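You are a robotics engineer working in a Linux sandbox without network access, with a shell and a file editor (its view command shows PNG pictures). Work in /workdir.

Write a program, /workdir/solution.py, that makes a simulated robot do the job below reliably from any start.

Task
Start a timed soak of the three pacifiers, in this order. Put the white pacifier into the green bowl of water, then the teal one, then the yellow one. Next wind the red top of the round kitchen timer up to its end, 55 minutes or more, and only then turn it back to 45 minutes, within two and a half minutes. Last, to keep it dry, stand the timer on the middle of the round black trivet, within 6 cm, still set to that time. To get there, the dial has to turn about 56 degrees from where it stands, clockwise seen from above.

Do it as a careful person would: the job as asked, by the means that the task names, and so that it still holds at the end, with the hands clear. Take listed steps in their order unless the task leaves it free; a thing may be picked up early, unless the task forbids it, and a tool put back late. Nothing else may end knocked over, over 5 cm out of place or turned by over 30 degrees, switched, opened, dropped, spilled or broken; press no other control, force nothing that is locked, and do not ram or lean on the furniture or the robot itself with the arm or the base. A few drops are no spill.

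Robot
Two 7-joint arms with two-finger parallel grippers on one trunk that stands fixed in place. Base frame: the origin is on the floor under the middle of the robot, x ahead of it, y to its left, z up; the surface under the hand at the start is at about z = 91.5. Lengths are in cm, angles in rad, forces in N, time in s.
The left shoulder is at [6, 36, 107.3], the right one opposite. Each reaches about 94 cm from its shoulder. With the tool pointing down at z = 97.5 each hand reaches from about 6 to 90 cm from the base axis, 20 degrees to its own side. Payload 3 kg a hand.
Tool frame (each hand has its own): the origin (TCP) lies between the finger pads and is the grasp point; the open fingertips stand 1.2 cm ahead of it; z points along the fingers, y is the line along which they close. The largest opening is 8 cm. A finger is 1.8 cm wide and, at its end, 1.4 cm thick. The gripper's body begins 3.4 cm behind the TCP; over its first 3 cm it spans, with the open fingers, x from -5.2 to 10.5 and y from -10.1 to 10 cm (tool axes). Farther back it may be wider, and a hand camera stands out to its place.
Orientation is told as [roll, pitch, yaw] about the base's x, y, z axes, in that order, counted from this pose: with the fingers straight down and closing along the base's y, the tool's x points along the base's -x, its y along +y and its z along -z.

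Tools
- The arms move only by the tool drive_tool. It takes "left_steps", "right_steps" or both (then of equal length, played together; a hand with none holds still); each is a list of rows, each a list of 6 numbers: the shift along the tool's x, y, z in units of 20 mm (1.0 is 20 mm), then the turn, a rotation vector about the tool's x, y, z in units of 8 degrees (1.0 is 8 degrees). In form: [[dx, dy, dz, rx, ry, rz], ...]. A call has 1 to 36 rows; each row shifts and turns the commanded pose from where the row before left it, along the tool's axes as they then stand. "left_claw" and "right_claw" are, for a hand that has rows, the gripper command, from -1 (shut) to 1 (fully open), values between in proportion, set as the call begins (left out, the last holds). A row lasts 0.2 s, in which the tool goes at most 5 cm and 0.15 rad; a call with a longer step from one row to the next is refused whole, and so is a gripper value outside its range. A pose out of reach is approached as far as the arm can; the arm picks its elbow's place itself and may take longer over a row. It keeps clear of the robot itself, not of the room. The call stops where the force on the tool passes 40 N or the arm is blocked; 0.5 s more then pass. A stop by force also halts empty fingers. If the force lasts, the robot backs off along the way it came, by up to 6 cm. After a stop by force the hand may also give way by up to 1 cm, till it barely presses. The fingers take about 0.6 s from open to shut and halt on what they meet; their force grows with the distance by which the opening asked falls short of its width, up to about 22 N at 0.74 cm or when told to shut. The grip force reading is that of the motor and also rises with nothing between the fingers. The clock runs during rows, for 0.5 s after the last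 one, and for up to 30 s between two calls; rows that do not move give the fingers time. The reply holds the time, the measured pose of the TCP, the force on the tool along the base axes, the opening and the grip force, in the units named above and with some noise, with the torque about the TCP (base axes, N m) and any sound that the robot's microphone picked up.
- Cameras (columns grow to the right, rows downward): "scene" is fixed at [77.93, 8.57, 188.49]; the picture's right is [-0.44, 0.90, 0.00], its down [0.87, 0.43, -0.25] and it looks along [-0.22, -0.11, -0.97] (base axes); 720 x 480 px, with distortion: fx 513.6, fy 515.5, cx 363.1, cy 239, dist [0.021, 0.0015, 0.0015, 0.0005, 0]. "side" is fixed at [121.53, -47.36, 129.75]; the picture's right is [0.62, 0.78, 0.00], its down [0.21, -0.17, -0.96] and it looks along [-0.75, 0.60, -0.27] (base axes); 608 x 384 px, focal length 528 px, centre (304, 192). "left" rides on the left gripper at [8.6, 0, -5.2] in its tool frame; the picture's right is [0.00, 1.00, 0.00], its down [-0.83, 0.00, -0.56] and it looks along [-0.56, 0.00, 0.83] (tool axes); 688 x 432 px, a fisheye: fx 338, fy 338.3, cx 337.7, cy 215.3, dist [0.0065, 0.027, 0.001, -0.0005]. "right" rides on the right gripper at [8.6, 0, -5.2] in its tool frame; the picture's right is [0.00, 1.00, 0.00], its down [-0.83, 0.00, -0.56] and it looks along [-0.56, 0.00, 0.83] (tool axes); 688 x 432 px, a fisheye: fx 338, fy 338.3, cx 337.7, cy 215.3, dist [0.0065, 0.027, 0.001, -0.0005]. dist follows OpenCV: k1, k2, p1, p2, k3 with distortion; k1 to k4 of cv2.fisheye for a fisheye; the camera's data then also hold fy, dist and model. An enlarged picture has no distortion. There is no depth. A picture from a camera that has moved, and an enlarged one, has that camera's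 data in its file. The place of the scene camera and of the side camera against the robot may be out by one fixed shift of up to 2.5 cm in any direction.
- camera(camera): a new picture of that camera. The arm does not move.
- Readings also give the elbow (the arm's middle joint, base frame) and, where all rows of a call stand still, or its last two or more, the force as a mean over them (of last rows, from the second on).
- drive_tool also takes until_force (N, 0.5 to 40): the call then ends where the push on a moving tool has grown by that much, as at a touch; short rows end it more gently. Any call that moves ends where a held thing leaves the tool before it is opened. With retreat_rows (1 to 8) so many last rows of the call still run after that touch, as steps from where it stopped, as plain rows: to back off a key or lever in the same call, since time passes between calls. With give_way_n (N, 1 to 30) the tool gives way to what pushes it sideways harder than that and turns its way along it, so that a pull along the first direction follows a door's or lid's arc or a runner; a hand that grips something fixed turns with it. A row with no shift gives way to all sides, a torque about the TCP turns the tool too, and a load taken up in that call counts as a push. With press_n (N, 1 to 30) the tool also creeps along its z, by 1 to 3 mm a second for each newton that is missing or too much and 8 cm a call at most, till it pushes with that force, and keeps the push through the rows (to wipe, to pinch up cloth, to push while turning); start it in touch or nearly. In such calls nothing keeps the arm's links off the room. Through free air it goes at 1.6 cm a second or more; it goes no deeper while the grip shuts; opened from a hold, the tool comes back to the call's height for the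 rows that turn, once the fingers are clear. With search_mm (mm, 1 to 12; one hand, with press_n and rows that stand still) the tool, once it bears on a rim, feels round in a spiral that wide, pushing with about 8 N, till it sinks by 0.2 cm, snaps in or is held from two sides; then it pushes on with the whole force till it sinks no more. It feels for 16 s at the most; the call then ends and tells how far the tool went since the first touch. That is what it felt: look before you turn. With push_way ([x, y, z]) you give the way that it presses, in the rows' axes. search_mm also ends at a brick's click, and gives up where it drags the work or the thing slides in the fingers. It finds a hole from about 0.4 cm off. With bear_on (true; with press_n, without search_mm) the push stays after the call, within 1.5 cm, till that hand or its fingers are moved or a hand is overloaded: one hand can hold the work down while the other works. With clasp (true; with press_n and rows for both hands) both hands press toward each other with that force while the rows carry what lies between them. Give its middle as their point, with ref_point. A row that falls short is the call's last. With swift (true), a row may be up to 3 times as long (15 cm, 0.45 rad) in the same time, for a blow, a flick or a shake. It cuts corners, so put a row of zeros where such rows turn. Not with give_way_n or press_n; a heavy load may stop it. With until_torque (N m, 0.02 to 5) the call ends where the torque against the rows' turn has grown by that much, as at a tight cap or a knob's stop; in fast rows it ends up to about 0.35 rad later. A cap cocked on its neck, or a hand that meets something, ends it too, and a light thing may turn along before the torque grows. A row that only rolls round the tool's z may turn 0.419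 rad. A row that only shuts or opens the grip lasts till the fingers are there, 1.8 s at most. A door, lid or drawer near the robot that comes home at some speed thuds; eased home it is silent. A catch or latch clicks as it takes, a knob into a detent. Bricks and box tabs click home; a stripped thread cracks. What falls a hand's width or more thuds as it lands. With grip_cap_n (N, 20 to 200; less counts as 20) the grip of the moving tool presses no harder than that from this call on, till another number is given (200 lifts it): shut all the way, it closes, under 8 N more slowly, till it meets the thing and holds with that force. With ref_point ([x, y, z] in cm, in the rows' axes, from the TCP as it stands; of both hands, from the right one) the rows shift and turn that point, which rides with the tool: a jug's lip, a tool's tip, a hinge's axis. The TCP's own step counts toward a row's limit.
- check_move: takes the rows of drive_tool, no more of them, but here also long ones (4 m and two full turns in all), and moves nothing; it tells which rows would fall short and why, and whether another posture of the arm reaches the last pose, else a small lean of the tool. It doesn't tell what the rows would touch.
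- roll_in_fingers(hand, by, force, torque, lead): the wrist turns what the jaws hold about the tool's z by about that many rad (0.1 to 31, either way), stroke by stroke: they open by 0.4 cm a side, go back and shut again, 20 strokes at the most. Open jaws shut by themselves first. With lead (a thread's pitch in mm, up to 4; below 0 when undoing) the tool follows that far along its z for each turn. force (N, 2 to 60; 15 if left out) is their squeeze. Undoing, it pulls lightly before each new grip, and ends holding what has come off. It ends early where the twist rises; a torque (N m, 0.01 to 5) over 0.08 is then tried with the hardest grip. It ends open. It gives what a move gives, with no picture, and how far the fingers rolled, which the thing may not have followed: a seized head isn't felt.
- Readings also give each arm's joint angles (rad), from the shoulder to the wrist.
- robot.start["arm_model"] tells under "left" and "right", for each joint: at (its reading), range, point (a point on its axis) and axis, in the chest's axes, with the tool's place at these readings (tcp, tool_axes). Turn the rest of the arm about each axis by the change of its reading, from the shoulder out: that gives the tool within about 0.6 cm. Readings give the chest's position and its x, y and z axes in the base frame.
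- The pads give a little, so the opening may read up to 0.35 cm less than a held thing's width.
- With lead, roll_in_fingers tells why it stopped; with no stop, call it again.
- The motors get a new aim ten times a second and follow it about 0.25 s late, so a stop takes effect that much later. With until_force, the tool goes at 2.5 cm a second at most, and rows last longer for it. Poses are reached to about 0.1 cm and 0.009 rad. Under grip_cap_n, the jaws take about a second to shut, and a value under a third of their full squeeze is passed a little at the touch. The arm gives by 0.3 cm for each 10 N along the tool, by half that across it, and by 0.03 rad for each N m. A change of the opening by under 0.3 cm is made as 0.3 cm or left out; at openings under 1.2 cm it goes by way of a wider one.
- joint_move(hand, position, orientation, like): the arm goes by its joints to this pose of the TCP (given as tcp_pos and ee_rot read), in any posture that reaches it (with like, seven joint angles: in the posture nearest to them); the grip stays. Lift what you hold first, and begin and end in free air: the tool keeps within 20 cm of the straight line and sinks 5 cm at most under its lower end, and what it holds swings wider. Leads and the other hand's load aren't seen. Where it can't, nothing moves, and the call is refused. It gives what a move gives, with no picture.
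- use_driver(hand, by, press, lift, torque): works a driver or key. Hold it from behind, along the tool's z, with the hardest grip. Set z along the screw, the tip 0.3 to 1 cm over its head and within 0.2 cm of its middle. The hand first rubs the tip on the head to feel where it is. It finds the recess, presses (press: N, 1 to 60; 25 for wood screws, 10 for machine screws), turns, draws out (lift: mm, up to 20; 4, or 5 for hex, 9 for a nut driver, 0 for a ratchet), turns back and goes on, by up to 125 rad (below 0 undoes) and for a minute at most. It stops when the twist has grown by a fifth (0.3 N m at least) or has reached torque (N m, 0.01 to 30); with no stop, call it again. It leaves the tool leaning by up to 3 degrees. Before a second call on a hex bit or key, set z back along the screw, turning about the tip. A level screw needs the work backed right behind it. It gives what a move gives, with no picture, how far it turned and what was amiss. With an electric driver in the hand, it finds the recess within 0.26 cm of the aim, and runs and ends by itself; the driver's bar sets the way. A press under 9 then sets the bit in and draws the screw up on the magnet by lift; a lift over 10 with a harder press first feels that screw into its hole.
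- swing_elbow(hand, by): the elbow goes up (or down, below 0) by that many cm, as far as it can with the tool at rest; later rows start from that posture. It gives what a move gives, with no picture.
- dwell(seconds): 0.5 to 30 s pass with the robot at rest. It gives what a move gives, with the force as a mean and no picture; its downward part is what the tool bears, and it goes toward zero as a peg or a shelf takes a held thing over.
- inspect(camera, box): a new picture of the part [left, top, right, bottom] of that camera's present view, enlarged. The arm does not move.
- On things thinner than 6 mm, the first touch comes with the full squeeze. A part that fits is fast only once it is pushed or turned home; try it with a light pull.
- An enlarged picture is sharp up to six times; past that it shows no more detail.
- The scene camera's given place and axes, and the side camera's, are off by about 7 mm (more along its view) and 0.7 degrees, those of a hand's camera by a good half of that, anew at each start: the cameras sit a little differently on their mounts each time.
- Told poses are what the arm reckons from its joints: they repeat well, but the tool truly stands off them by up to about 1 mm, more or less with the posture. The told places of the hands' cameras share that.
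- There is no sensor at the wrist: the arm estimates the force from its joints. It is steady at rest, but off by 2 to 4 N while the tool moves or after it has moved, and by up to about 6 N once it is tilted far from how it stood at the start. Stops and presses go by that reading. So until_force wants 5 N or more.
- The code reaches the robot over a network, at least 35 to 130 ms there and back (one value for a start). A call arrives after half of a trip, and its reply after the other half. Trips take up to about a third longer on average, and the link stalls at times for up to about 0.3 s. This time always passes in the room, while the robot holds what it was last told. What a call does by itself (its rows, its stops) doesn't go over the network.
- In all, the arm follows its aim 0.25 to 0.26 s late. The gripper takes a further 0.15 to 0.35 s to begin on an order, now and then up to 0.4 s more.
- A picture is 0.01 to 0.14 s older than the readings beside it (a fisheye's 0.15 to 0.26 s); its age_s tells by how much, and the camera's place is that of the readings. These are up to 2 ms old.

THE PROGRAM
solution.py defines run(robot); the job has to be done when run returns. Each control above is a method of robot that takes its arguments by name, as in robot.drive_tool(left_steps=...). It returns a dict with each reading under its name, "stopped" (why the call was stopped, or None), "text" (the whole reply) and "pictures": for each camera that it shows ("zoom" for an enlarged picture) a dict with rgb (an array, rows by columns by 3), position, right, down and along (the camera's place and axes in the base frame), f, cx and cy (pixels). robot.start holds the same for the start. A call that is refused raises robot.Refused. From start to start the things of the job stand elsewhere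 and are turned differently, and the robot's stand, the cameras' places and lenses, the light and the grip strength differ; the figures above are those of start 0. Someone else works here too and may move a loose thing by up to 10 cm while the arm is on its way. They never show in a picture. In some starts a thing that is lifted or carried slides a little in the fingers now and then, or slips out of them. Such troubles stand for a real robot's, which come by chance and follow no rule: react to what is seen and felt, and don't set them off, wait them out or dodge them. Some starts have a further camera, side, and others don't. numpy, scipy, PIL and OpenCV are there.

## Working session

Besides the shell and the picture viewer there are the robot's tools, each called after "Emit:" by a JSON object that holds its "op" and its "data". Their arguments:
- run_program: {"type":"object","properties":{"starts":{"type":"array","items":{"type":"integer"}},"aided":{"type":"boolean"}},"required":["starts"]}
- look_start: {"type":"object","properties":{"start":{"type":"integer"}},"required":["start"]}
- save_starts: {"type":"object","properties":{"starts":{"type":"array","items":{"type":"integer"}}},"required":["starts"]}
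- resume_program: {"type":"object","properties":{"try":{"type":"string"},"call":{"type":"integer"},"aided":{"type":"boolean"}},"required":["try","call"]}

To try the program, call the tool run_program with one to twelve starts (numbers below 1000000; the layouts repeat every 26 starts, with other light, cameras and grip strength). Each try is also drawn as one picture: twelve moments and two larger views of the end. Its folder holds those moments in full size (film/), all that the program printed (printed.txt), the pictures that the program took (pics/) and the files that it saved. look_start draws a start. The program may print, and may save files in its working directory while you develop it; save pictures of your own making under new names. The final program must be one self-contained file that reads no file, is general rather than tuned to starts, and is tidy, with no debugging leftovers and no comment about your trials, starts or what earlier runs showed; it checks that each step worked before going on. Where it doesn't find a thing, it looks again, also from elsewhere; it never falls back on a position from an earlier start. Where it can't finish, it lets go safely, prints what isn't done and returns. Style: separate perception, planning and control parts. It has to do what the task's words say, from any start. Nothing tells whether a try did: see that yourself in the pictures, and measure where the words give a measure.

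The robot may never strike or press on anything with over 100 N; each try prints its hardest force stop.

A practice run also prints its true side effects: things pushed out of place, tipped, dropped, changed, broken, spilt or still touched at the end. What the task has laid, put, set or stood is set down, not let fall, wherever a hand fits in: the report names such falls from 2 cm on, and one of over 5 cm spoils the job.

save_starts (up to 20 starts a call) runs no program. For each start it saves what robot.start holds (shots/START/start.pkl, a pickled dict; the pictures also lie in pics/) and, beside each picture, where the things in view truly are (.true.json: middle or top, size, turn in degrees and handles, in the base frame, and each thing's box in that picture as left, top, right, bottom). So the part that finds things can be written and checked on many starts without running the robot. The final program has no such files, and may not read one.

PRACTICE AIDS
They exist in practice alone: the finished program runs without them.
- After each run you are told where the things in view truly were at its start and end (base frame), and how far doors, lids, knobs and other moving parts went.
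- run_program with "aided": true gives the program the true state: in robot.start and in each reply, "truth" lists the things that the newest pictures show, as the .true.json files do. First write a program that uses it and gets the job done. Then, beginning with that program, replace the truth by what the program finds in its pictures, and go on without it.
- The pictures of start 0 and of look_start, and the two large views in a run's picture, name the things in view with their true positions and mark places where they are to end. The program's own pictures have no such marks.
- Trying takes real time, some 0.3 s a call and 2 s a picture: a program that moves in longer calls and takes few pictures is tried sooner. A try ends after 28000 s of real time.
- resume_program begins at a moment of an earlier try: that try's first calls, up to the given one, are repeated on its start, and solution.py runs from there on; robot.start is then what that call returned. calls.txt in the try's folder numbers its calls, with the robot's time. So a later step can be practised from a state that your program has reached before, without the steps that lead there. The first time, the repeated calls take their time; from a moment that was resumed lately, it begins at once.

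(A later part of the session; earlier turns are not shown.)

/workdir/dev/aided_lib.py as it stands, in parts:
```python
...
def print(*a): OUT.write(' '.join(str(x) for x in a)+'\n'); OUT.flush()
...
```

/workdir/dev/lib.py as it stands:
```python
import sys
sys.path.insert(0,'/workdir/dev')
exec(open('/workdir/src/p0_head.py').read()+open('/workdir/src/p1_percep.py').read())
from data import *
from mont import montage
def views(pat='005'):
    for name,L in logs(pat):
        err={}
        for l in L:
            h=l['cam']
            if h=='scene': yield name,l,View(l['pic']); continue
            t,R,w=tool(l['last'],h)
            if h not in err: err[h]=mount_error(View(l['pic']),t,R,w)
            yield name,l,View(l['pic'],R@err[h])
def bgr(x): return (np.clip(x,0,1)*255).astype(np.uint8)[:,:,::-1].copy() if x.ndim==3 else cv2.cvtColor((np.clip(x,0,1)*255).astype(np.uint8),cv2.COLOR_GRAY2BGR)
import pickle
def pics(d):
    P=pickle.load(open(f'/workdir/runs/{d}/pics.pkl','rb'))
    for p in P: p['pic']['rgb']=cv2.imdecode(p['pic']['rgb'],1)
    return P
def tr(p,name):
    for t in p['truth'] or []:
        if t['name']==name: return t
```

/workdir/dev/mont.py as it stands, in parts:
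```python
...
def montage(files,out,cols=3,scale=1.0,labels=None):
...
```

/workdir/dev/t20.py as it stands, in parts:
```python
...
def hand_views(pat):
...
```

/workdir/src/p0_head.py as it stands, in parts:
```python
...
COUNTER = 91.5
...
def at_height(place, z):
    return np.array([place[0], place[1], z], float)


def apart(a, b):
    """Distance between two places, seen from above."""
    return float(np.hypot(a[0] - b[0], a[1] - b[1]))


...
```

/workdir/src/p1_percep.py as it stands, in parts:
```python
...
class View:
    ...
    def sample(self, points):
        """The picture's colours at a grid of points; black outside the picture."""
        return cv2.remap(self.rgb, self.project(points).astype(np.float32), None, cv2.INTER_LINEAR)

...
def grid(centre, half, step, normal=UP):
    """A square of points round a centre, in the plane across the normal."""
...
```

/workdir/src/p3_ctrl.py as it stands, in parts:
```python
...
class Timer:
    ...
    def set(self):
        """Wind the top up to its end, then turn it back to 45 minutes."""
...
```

Emit:
{"op": "run_program", "data": {"starts": [2,8,12,11], "aided": true}}

```text
start 2: the program ran to its end; ended at 313 s after 170 calls; force stops 0; side effects: timer tipped; picture: runs/017_start2/film.png
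truly, at the start (base frame, cm): pacifier middle [60.0, -18.4, 93.5], turned 0.0 degrees; cereal bowl middle [82.2, -15.1, 94.3], turned 3.0 degrees; pacifier middle [76.0, -3.4, 93.5], turned 0.0 degrees; pacifier middle [58.0, -28.4, 93.5], turned 0.0 degrees; dial middle [63.0, -3.0, 96.3], turned to 289.3 degrees (shut 0.0, open 355.0); kitchen timer middle [63.0, -3.0, 93.2], turned 0.0 degrees; trivet top [63.0, 16.0, 93.3], turned 0.0 degrees; bottle teat middle [65.5, 32.0, 105.1], turned 0.0 degrees; trivet middle [63.0, 16.0, 92.4], turned 0.0 degrees; baby bottle middle [65.5, 32.0, 97.6], turned 0.0 degrees
truly, at the end (base frame, cm): pacifier middle [60.0, -18.4, 93.5], turned 0.0 degrees; cereal bowl middle [82.2, -15.1, 94.3], turned 3.0 degrees; pacifier middle [76.0, -3.4, 93.5], turned 0.0 degrees; pacifier middle [58.0, -28.4, 93.5], turned 0.0 degrees; dial middle [64.3, -1.1, 94.6], turned to 258.3 degrees (shut 0.0, open 355.0); kitchen timer middle [64.1, 1.9, 94.6], turned 3.0 degrees; trivet top [63.0, 16.0, 93.3], turned 0.0 degrees; bottle teat middle [65.5, 32.0, 105.1], turned 0.0 degrees; baby bottle middle [65.5, 32.0, 97.6], turned 0.0 degrees; paper towel middle [46.2, -59.5, 91.6], its own corners [[34.0, -56.0, 91.5], [48.4, -72.0, 91.5], [58.4, -63.0, 91.7], [44.0, -47.0, 91.5]], 100% lying open; muffin middle [69.0, -53.6, 95.4]; muffin middle [64.9, -60.5, 95.4]; trivet middle [63.0, 16.0, 92.4], turned 0.0 degrees; muffin box lid middle [75.1, -52.0, 98.4], turned to -0.0 degrees (shut 0.0, open 150.0)
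truly, parts that move: dial turns from 0 (shut) to 355 (open) degrees: 289.3 at the start, 258.3 to 289.3 on the way, 258.3 at the end; muffin box lid turns from 0 (shut) to 150 (open) degrees: -0 at the start, -0 to -0 on the way, -0 at the end; cookie box lid turns from 0 (shut) to 150 (open) degrees: -0 at the start, -0 to -0 on the way, -0 at the end
done: put the white pacifier into the bowl
done: put the teal pacifier into the bowl
done: put the yellow pacifier into the bowl
done: set the timer
stopped: the timer could not be stood on the trivet; not done: stand the timer on the trivet

start 8: the program ran to its end; ended at 223 s after 136 calls; force stops 0; side effects: timer tipped; kitchen timer was let fall 2 cm into its place; picture: runs/017_start8/film.png
truly, at the start (base frame, cm): pacifier middle [65.0, -13.4, 93.5], turned 0.0 degrees; cereal bowl middle [87.3, -12.1, 94.3], turned 19.0 degrees; pacifier middle [81.0, 1.6, 93.5], turned 0.0 degrees; pacifier middle [63.0, -23.4, 93.5], turned 0.0 degrees; dial middle [68.0, 2.0, 96.3], turned to 289.3 degrees (shut 0.0, open 355.0); kitchen timer middle [68.0, 2.0, 93.2], turned 0.0 degrees; trivet top [68.0, 21.0, 93.3], turned 0.0 degrees; bottle teat middle [70.5, 37.0, 105.1], turned 0.0 degrees; trivet middle [68.0, 21.0, 92.4], turned 0.0 degrees; baby bottle middle [70.5, 37.0, 97.6], turned 0.0 degrees; paper towel middle [51.2, -54.5, 91.6], its own corners [[39.0, -51.0, 91.5], [53.4, -67.0, 91.5], [63.4, -58.0, 91.7], [49.0, -42.0, 91.5]], 100% lying open; muffin middle [74.0, -48.6, 95.4]; walnut middle [84.2, 18.5, 93.0], turned -180.0 degrees; muffin middle [69.9, -55.5, 95.4]; walnut middle [85.2, 15.6, 93.0], turned -6.0 degrees; muffin box lid middle [80.1, -47.0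, 98.4], turned to -0.0 degrees (shut 0.0, open 150.0)
truly, at the end (base frame, cm): pacifier middle [65.0, -13.4, 93.5], turned 0.0 degrees; cereal bowl middle [87.3, -12.1, 94.3], turned 19.0 degrees; pacifier middle [81.0, 1.6, 93.5], turned 0.0 degrees; pacifier middle [63.0, -23.4, 93.5], turned 0.0 degrees; dial middle [67.4, -1.7, 94.6], turned to 267.7 degrees (shut 0.0, open 355.0); kitchen timer middle [67.7, 1.3, 94.6], turned -5.0 degrees; trivet top [68.0, 21.2, 93.3], turned 0.0 degrees; bottle teat middle [70.5, 37.0, 105.1], turned 0.0 degrees; paper towel middle [51.2, -54.5, 91.6], its own corners [[39.0, -51.0, 91.5], [53.4, -67.0, 91.5], [63.4, -58.0, 91.7], [49.0, -42.0, 91.5]], 100% lying open; baby bottle middle [70.5, 37.0, 97.6], turned 0.0 degrees; muffin middle [69.9, -55.5, 95.4]; trivet middle [68.0, 21.2, 92.4], turned 0.0 degrees
truly, parts that move: dial turns from 0 (shut) to 355 (open) degrees: 289.3 at the start, 267.7 to 289.3 on the way, 267.7 at the end; muffin box lid turns from 0 (shut) to 150 (open) degrees: -0 at the start, -0 to -0 on the way, -0 at the end
done: put the white pacifier into the bowl
done: put the teal pacifier into the bowl
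done: put the yellow pacifier into the bowl
done: set the timer
stopped: the timer could not be stood on the trivet; not done: stand the timer on the trivet

start 12: the program ran to its end; ended at 75 s after 44 calls; force stops 0; side effects: timer tipped; timer on the floor; picture: runs/017_start12/film.png
truly, at the start (base frame, cm): pacifier middle [70.0, -18.4, 93.5], turned 0.0 degrees; cereal bowl middle [83.0, -20.6, 94.3], turned -95.0 degrees; pacifier middle [86.0, -3.4, 93.5], turned 0.0 degrees; pacifier middle [68.0, -28.4, 93.5], turned 0.0 degrees; dial middle [73.0, -3.0, 96.3], turned to 289.3 degrees (shut 0.0, open 355.0); kitchen timer middle [73.0, -3.0, 93.2], turned 0.0 degrees; trivet top [73.0, 16.0, 93.3], turned 0.0 degrees; bottle teat middle [75.5, 32.0, 105.1], turned 0.0 degrees; trivet middle [73.0, 16.0, 92.4], turned 0.0 degrees; muffin middle [79.0, -53.6, 95.4]; paper towel middle [56.2, -59.5, 91.6], its own corners [[44.0, -56.0, 91.5], [58.4, -72.0, 91.5], [68.4, -63.0, 91.7], [54.0, -47.0, 91.5]], 100% lying open; baby bottle middle [75.5, 32.0, 97.6], turned 0.0 degrees; muffin box lid middle [85.1, -52.0, 98.4], turned to -0.0 degrees (shut 0.0, open 150.0); muffin middle [74.9, -60.5, 95.4]; muffin box middle [85.0, -52.0, 93.5], turned 59.0 degrees; muffin middle [86.4, -58.0, 95.4]
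truly, at the end (base frame, cm): pacifier middle [70.0, -18.4, 93.5], turned 0.0 degrees; cereal bowl middle [83.0, -20.6, 94.3], turned -95.0 degrees; pacifier middle [86.0, -3.4, 93.5], turned 0.0 degrees; pacifier middle [68.0, -28.4, 93.5], turned 0.0 degrees; dial middle [68.5, 27.1, 3.1], turned to 283.4 degrees (shut 0.0, open 355.0); kitchen timer middle [67.9, 24.1, 3.1], turned -10.0 degrees; trivet top [73.0, 16.0, 93.3], turned 0.0 degrees; bottle teat middle [75.5, 32.0, 105.1], turned 0.0 degrees; paper towel middle [56.2, -59.5, 91.6], its own corners [[44.0, -56.0, 91.5], [58.4, -72.0, 91.5], [68.4, -63.0, 91.7], [54.0, -47.0, 91.5]], 100% lying open; baby bottle middle [75.5, 32.0, 97.6], turned 0.0 degrees
truly, parts that move: dial turns from 0 (shut) to 355 (open) degrees: 289.3 at the start, 283.4 to 289.3 on the way, 283.4 at the end; muffin box lid turns from 0 (shut) to 150 (open) degrees: -0 at the start, -0 to -0 on the way, -0 at the end
done: put the white pacifier into the bowl
done: put the teal pacifier into the bowl
done: put the yellow pacifier into the bowl
done: set the timer
stopped: the timer was not found; not done: stand the timer on the trivet

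start 11: the program ran to its end; ended at 211 s after 110 calls; force stops 0; side effects: timer tipped; picture: runs/017_start11/film.png
truly, at the start (base frame, cm): pacifier middle [60.0, -8.4, 93.5], turned 0.0 degrees; cereal bowl middle [86.6, -8.3, 94.3], turned -79.0 degrees; pacifier middle [76.0, 6.6, 93.5], turned 0.0 degrees; pacifier middle [58.0, -18.4, 93.5], turned 0.0 degrees; dial middle [63.0, 7.0, 96.3], turned to 289.3 degrees (shut 0.0, open 355.0); kitchen timer middle [63.0, 7.0, 93.2], turned 0.0 degrees; trivet top [63.0, 26.0, 93.3], turned 0.0 degrees; trivet middle [63.0, 26.0, 92.4], turned 0.0 degrees; bottle teat middle [65.5, 42.0, 105.1], turned 0.0 degrees; muffin box lid middle [75.1, -42.0, 98.4], turned to -0.0 degrees (shut 0.0, open 150.0); muffin middle [69.0, -43.6, 95.4]; baby bottle middle [65.5, 42.0, 97.6], turned 0.0 degrees; muffin middle [64.9, -50.5, 95.4]; muffin box middle [75.0, -42.0, 93.5], turned 59.0 degrees; muffin middle [80.6, -41.0, 95.4]; muffin middle [84.8, -34.1, 95.4]
truly, at the end (base frame, cm): pacifier middle [60.0, -8.4, 93.5], turned 0.0 degrees; cereal bowl middle [86.6, -8.3, 94.3], turned -79.0 degrees; pacifier middle [76.0, 6.6, 93.5], turned 0.0 degrees; pacifier middle [58.0, -18.4, 93.5], turned 0.0 degrees; dial middle [61.6, 7.8, 94.6], turned to 268.4 degrees (shut 0.0, open 355.0); kitchen timer middle [62.0, 10.8, 94.6], turned -8.0 degrees; trivet top [63.0, 26.0, 93.3], turned 0.0 degrees; bottle teat middle [65.5, 42.0, 105.1], turned 0.0 degrees; paper towel middle [46.2, -49.5, 91.6], its own corners [[34.0, -46.0, 91.5], [48.4, -62.0, 91.5], [58.4, -53.0, 91.7], [44.0, -37.0, 91.5]], 100% lying open; baby bottle middle [65.5, 42.0, 97.6], turned 0.0 degrees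; muffin middle [64.9, -50.5, 95.4]; trivet middle [63.0, 26.0, 92.4], turned 0.0 degrees; muffin middle [69.0, -43.6, 95.4]; muffin box lid middle [75.1, -42.0, 98.4], turned to -0.0 degrees (shut 0.0, open 150.0)
truly, parts that move: dial turns from 0 (shut) to 355 (open) degrees: 289.3 at the start, 268.4 to 289.3 on the way, 268.4 at the end; muffin box lid turns from 0 (shut) to 150 (open) degrees: -0 at the start, -0 to -0 on the way, -0 at the end
done: put the white pacifier into the bowl
done: put the teal pacifier into the bowl
done: put the yellow pacifier into the bowl
done: set the timer
stopped: the timer could not be stood on the trivet; not done: stand the timer on the trivet
```

```bash
cd /workdir && for s in 2 8 12 11; do echo == $s; grep -n 'DROPPED\|kit\[\|SOUND' runs/017_start$s/log.txt | cut -c1-110 | head -9; done; grep -h -B3 -A12 'left the tool' runs/00[5-9]*/log.txt runs/010*/log.txt 2>/dev/null | cut -c1-160 | head -30
```

```text
== 2
29:   DROPPED at 10.4
31:   pic5 call21 left  kit[62.9, 4.7, 94.2]t23
36:   pic6 call24 left  kit[62.9, 4.7, 94.2]t23
40:   pic7 call27 left  kit[62.9, 4.7, 94.2]t23
45:   DROPPED at 7.9
47:   pic8 call35 left  kit[64.1, 1.9, 94.6]t90
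49:   pic9 call39 left  kit[64.1, 1.9, 94.6]t90
51:   pic10 call41 scene  kit[64.1, 1.9, 94.6]t90
53:   pic11 call45 right  kit[64.1, 1.9, 94.6]t90
== 8
30:   DROPPED at 10.9
46:   DROPPED at 8.3
48:   pic8 call35 left  kit[67.1, 10.4, 94.3]t27
53:   pic9 call38 left  kit[67.1, 10.4, 94.3]t27
57:   pic10 call41 left  kit[67.1, 10.4, 94.3]t27
62:   DROPPED at 8.8
64:   pic11 call49 left  kit[67.7, 1.3, 94.6]t90
66:   pic12 call53 left  kit[67.7, 1.3, 94.6]t90
68:   pic13 call55 scene  kit[67.7, 1.3, 94.6]t90
== 12
28:   SOUND heard: thud
30:   DROPPED at 7.7
32:   pic5 call21 left  kit[67.9, 24.1, 3.1]t90
34:   pic6 call25 left  kit[67.9, 24.1, 3.1]t90
36:   pic7 call27 scene  kit[67.9, 24.1, 3.1]t90
38:   pic8 call31 right  kit[67.9, 24.1, 3.1]t90
41:   pic9 call33 right  kit[67.9, 24.1, 3.1]t90
44:   pic10 call35 right  kit[67.9, 24.1, 3.1]t90
46:   pic11 call39 left  kit[67.9, 24.1, 3.1]t90
== 11
44:   DROPPED at 7.6
46:   pic8 call31 left  kit[62.0, 10.8, 94.6]t90
48:   pic9 call35 left  kit[62.0, 10.8, 94.6]t90
50:   pic10 call37 scene  kit[62.0, 10.8, 94.6]t90
52:   pic11 call41 right  kit[62.0, 10.8, 94.6]t90
57:   pic12 call46 left  kit[62.0, 10.8, 94.6]t90
61:   pic13 call49 left  kit[62.0, 10.8, 94.6]t90
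65:   pic14 call53 left  kit[62.0, 10.8, 94.6]t90
67:   pic15 call55 scene  kit[62.0, 10.8, 94.6]t90
89.5 move right [ 63.9 -23.   97.4] 2.86 0.2 err [-0.05  0.03 -0.05] -0.0 F [-2.7, 0.8, -1.0] w 4.03 st 47.9 q7 -2.491
90.5 move right [ 63.9 -23.   94.8] 2.86 0.2 err [-0.03 -0.03  0.03] -0.0 F [-2.9, -1.0, -0.2] w 4.03 st 47.5 q7 -2.492
91.5 grip 2.1 2.12 0.0 [-2.4, -1.1, -0.5]
   !! ['stopped in row 1 (right hand): the held thing left the tool; the commanded pose is now the measured one']
93.9 grip 1.25 1.3 0.4 [-1.5, -0.1, 0.3]
GRIP width 0.2 -0.3 0 1.3 0.4 [-1.5, -0.1, 0.3] stopped in row 1 (right hand): the held thing left the tool; [64.1, -23.5, 93.6] -24.0 1
95.0 grip 4 4.0 0.2 [-1.6, -0.2, 0.2]
96.5 move right [ 63.8 -23.2  97.6] 3.36 0.2 err [ 0.07 -0.    0.08] 0.002 F [-1.0, 0.8, -0.6] w 4.0 st 47.3 q7 -3.124
97.5 move right [ 63.8 -23.2  95.1] 3.36 0.2 err [ 0.02 -0.03 -0.03] 0.002 F [-2.4, 0.9, -1.2] w 4.0 st 46.9 q7 -3.117
98.7 grip 2.1 2.09 0.0 [-2.4, 0.9, -0.8]
   !! ['stopped in row 1 (right hand): the held thing left the tool; the commanded pose is now the measured one']
100.9 grip 1.25 0.97 30.9 [-3.0, 0.8, -0.5]
GRIP width 0.2 0 -0.3 0.97 30.9 [-3.0, 0.8, -0.5] stopped in row 1 (right hand): the held thing left the tool; [64.1, -23.5, 93.6] 0.0 1
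102.2 grip 4 4.0 0.1 [-2.5, 1.0, -1.1]
103.1 move right [ 64.1 -23.1  97.6] 3.36 0.45 err [ 0.01  0.05 -0.04] 0.001 F [-2.7, 1.1, -0.2] w 4.0 st 42.8 q7 -3.108
104.1 move right [ 64.1 -23.1  95.1] 3.36 0.45 err [0.   0.04 0.01] 0.002 F [-2.9, 0.9, -0.3] w 4.0 st 42.6 q7 -3.084
105.1 grip 2.1 2.09 0.2 [-3.1, 0.5, -0.3]
   !! ['stopped in row 1 (right hand): the held thing left the tool; the commanded pose is now the measured one']
107.0 grip 1.25 0.97 31.0 [-3.3, 0.8, -0.3]
GRIP width 0.45 0 0 0.97 31.0 [-3.3, 0.8, -0.3] stopped in row 1 (right hand): the held thing left the tool; [64.1, -23.6, 93.6] 1.0 0
108.3 grip 4 4.03 0.1 [-3.1, 0.8, -0.1]
109.3 move right [ 64.1 -23.2  97.6] 3.36 0.2 err [-0.02 -0.02 -0.  ] 0.004 F [-0.7, 1.7, -0.2] w 4.03 st 47.6 q7 -3.115
110.2 move right [ 64.1 -23.2  95.1] 3.36 0.2 err [-0.05  0.   -0.01] -0.007 F [-2.0, 0.3, 0.5] w 4.03 st 47.2 q7 -3.107
GRIP cap 0.2 0 0 1.12 17.6 [-2.2, 0.4, 0.0]  [64.1, -23.6, 93.6] 0.0 1
113.5 grip 4 4.0 0.1 [-2.2, 0.1, 0.0]
114.3 move right [ 64.4 -23.2  97.7] 3.36 0.2 err [ 0.03  0.05 -0.02] 0.003 F [-3.6, 1.4, -1.4] w 4.0 st 47.9 q7 -3.112
115.2 move right [ 64.4 -23.2  95.2] 3.36 0.2 err [ 0.01 -0.04  0.09] 0.003 F [-2.1, 0.2, -1.3] w 4.0 st 47.5 q7 -3.115
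GRIP cap 0.2 0 0.3 1.12 16.4 [-2.3, 0.1, -1.6]  [64.1, -23.6, 93.6] 0.0 1
118.5 grip 4 4.0 0.1 [-2.3, -0.1, -1.5]
119.5 move right [ 64.  -23.2  98. ] 3.36 0.2 err [ 0.01 -0.    0.01] -0.005 F [-2.6, 1.7, 0.5] w 4.0 st 47.6 q7 -3.103
```

```bash
cd /workdir/dev && cat > t32.py <<'E'
from t20 import *
L=[]
for d,i,p,v,t,w in hand_views('017'):
    k=tr(p,'kitchen timer'); dl=tr(p,'dial')
    if k and dl and k['tilt']>10 and k['centre'][2]>90: L.append((d,i,k,dl,v,t))
pickle.dump(L,open('L.pkl','wb')); print(len(L))
ims=[];lab=[];seen=set()
for d,i,k,dl,v,t in L:
    key=(d,k['tilt'],tuple(np.round(v.origin/3)))
    if key in seen: continue
    seen.add(key); c=(np.array(k['centre'])+dl['centre'])/2
    ims.append(bgr(v.sample(grid(at_height(c,COUNTER+4),8,.1)))); lab.append(f"{d[9:]} {i} t{k['tilt']} d{apart(c,v.origin):.0f} h{v.origin[2]-COUNTER:.0f}")
montage(ims[:27],'m1.png',9,1.05,lab); print(L[0][2],L[-1][2],L[-1][3])
E
python3 t32.py; sed -n '/DROPPED at 7.9/,$p' ../runs/017_start2/log.txt | cut -c1-150 | head -40
```

```text
95
{'name': 'kitchen timer', 'centre': [62.0, 10.8, 94.6], 'size': [6.2, 6.2, 3.4], 'yaw': -8.0, 'tilt': 90, 'foot_top_z': [91.1, 98.1]} {'name': 'kitchen timer', 'centre': [67.7, 1.3, 94.6], 'size': [6.2, 6.2, 3.4], 'yaw': -5.0, 'tilt': 90, 'foot_top_z': [90.4, 98.8]} {'name': 'dial', 'centre': [67.4, -1.7, 94.6], 'moves': 'turns', 'axis': [0.09, 1.0, 0.0], 'pivot': [67.5, -0.9, 94.6], 'now': 268.0, 'shut_open': [0.0, 355.0]}
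   DROPPED at 7.9
45.8 grip l 8.00 -> 7.99
   pic8 call35 left  kit[64.1, 1.9, 94.6]t90
47.4 >> search timer
   pic9 call39 left  kit[64.1, 1.9, 94.6]t90
57.9 find timer [63.08 12.63 91.50] 20 -> ()
   pic10 call41 scene  kit[64.1, 1.9, 94.6]t90
62.3 find timer (72.00, 0.00) 50 -> ()
   pic11 call45 right  kit[64.1, 1.9, 94.6]t90
71.2 mount_error [59.89 -10.11 113.50] [0.81 0.43 0.39 0.39 -0.90 0.19] 7.99 -> [-0.32 0.01 -0.44]
71.2 find timer [60.00 -10.00 0.00] 25 -> ()
   pic12 call47 right  kit[64.1, 1.9, 94.6]t90
73.7 mount_error [80.01 -10.04 113.40] [0.85 0.33 0.41 0.29 -0.95 0.14] 7.99 -> [-0.33 0.02 -0.37]
73.7 find timer [80.00 -10.00 0.00] 25 -> ()
   pic13 call49 right  kit[64.1, 1.9, 94.6]t90
76.8 find timer [70.00 -35.00 0.00] 25 -> (([65.75 -6.05 91.50], 0.52))
   pic14 call53 left  kit[64.1, 1.9, 94.6]t90
86.3 find timer [60.00 12.00 0.00] 25 -> ()
   pic15 call55 left  kit[64.1, 1.9, 94.6]t90
88.7 find timer [80.00 12.00 0.00] 25 -> ()
   pic16 call57 left  kit[64.1, 1.9, 94.6]t90
91.2 find timer [70.00 35.00 0.00] 25 -> ()
91.2 _carry  -> False
91.2 >> _carry 
   pic17 call61 left  kit[64.1, 1.9, 94.6]t90
101.5 fit_cap [64.16 -3.54 91.50] -> ([64.69 -3.53 91.50], 0.53)
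101.5 fit_cap [63.87 -5.85 93.30] -> ([62.84 -4.90 93.30], 0.30)
102.5 grip l 8.00 -> 7.99
   pic18 call64 left  kit[64.1, 1.9, 94.6]t90
104.1 fit_cap [64.31 -2.92 91.50] -> ([64.12 -1.66 91.50], 0.42)
104.1 fit_cap [64.16 -4.16 93.30] -> ([64.46 -5.20 93.30], 0.35)
104.1 >> search timer
   pic19 call68 left  kit[64.1, 1.9, 94.6]t90
114.7 find timer [64.69 -3.53 91.50] 20 -> ()
   pic20 call70 scene  kit[64.1, 1.9, 94.6]t90
119.3 find timer (72.00, 0.00) 50 -> ()
   pic21 call73 right  kit[64.1, 1.9, 94.6]t90
125.3 find timer [60.00 -10.00 0.00] 25 -> ()
   pic22 call75 right  kit[64.1, 1.9, 94.6]t90
127.6 find timer [80.00 -10.00 0.00] 25 -> ()
```

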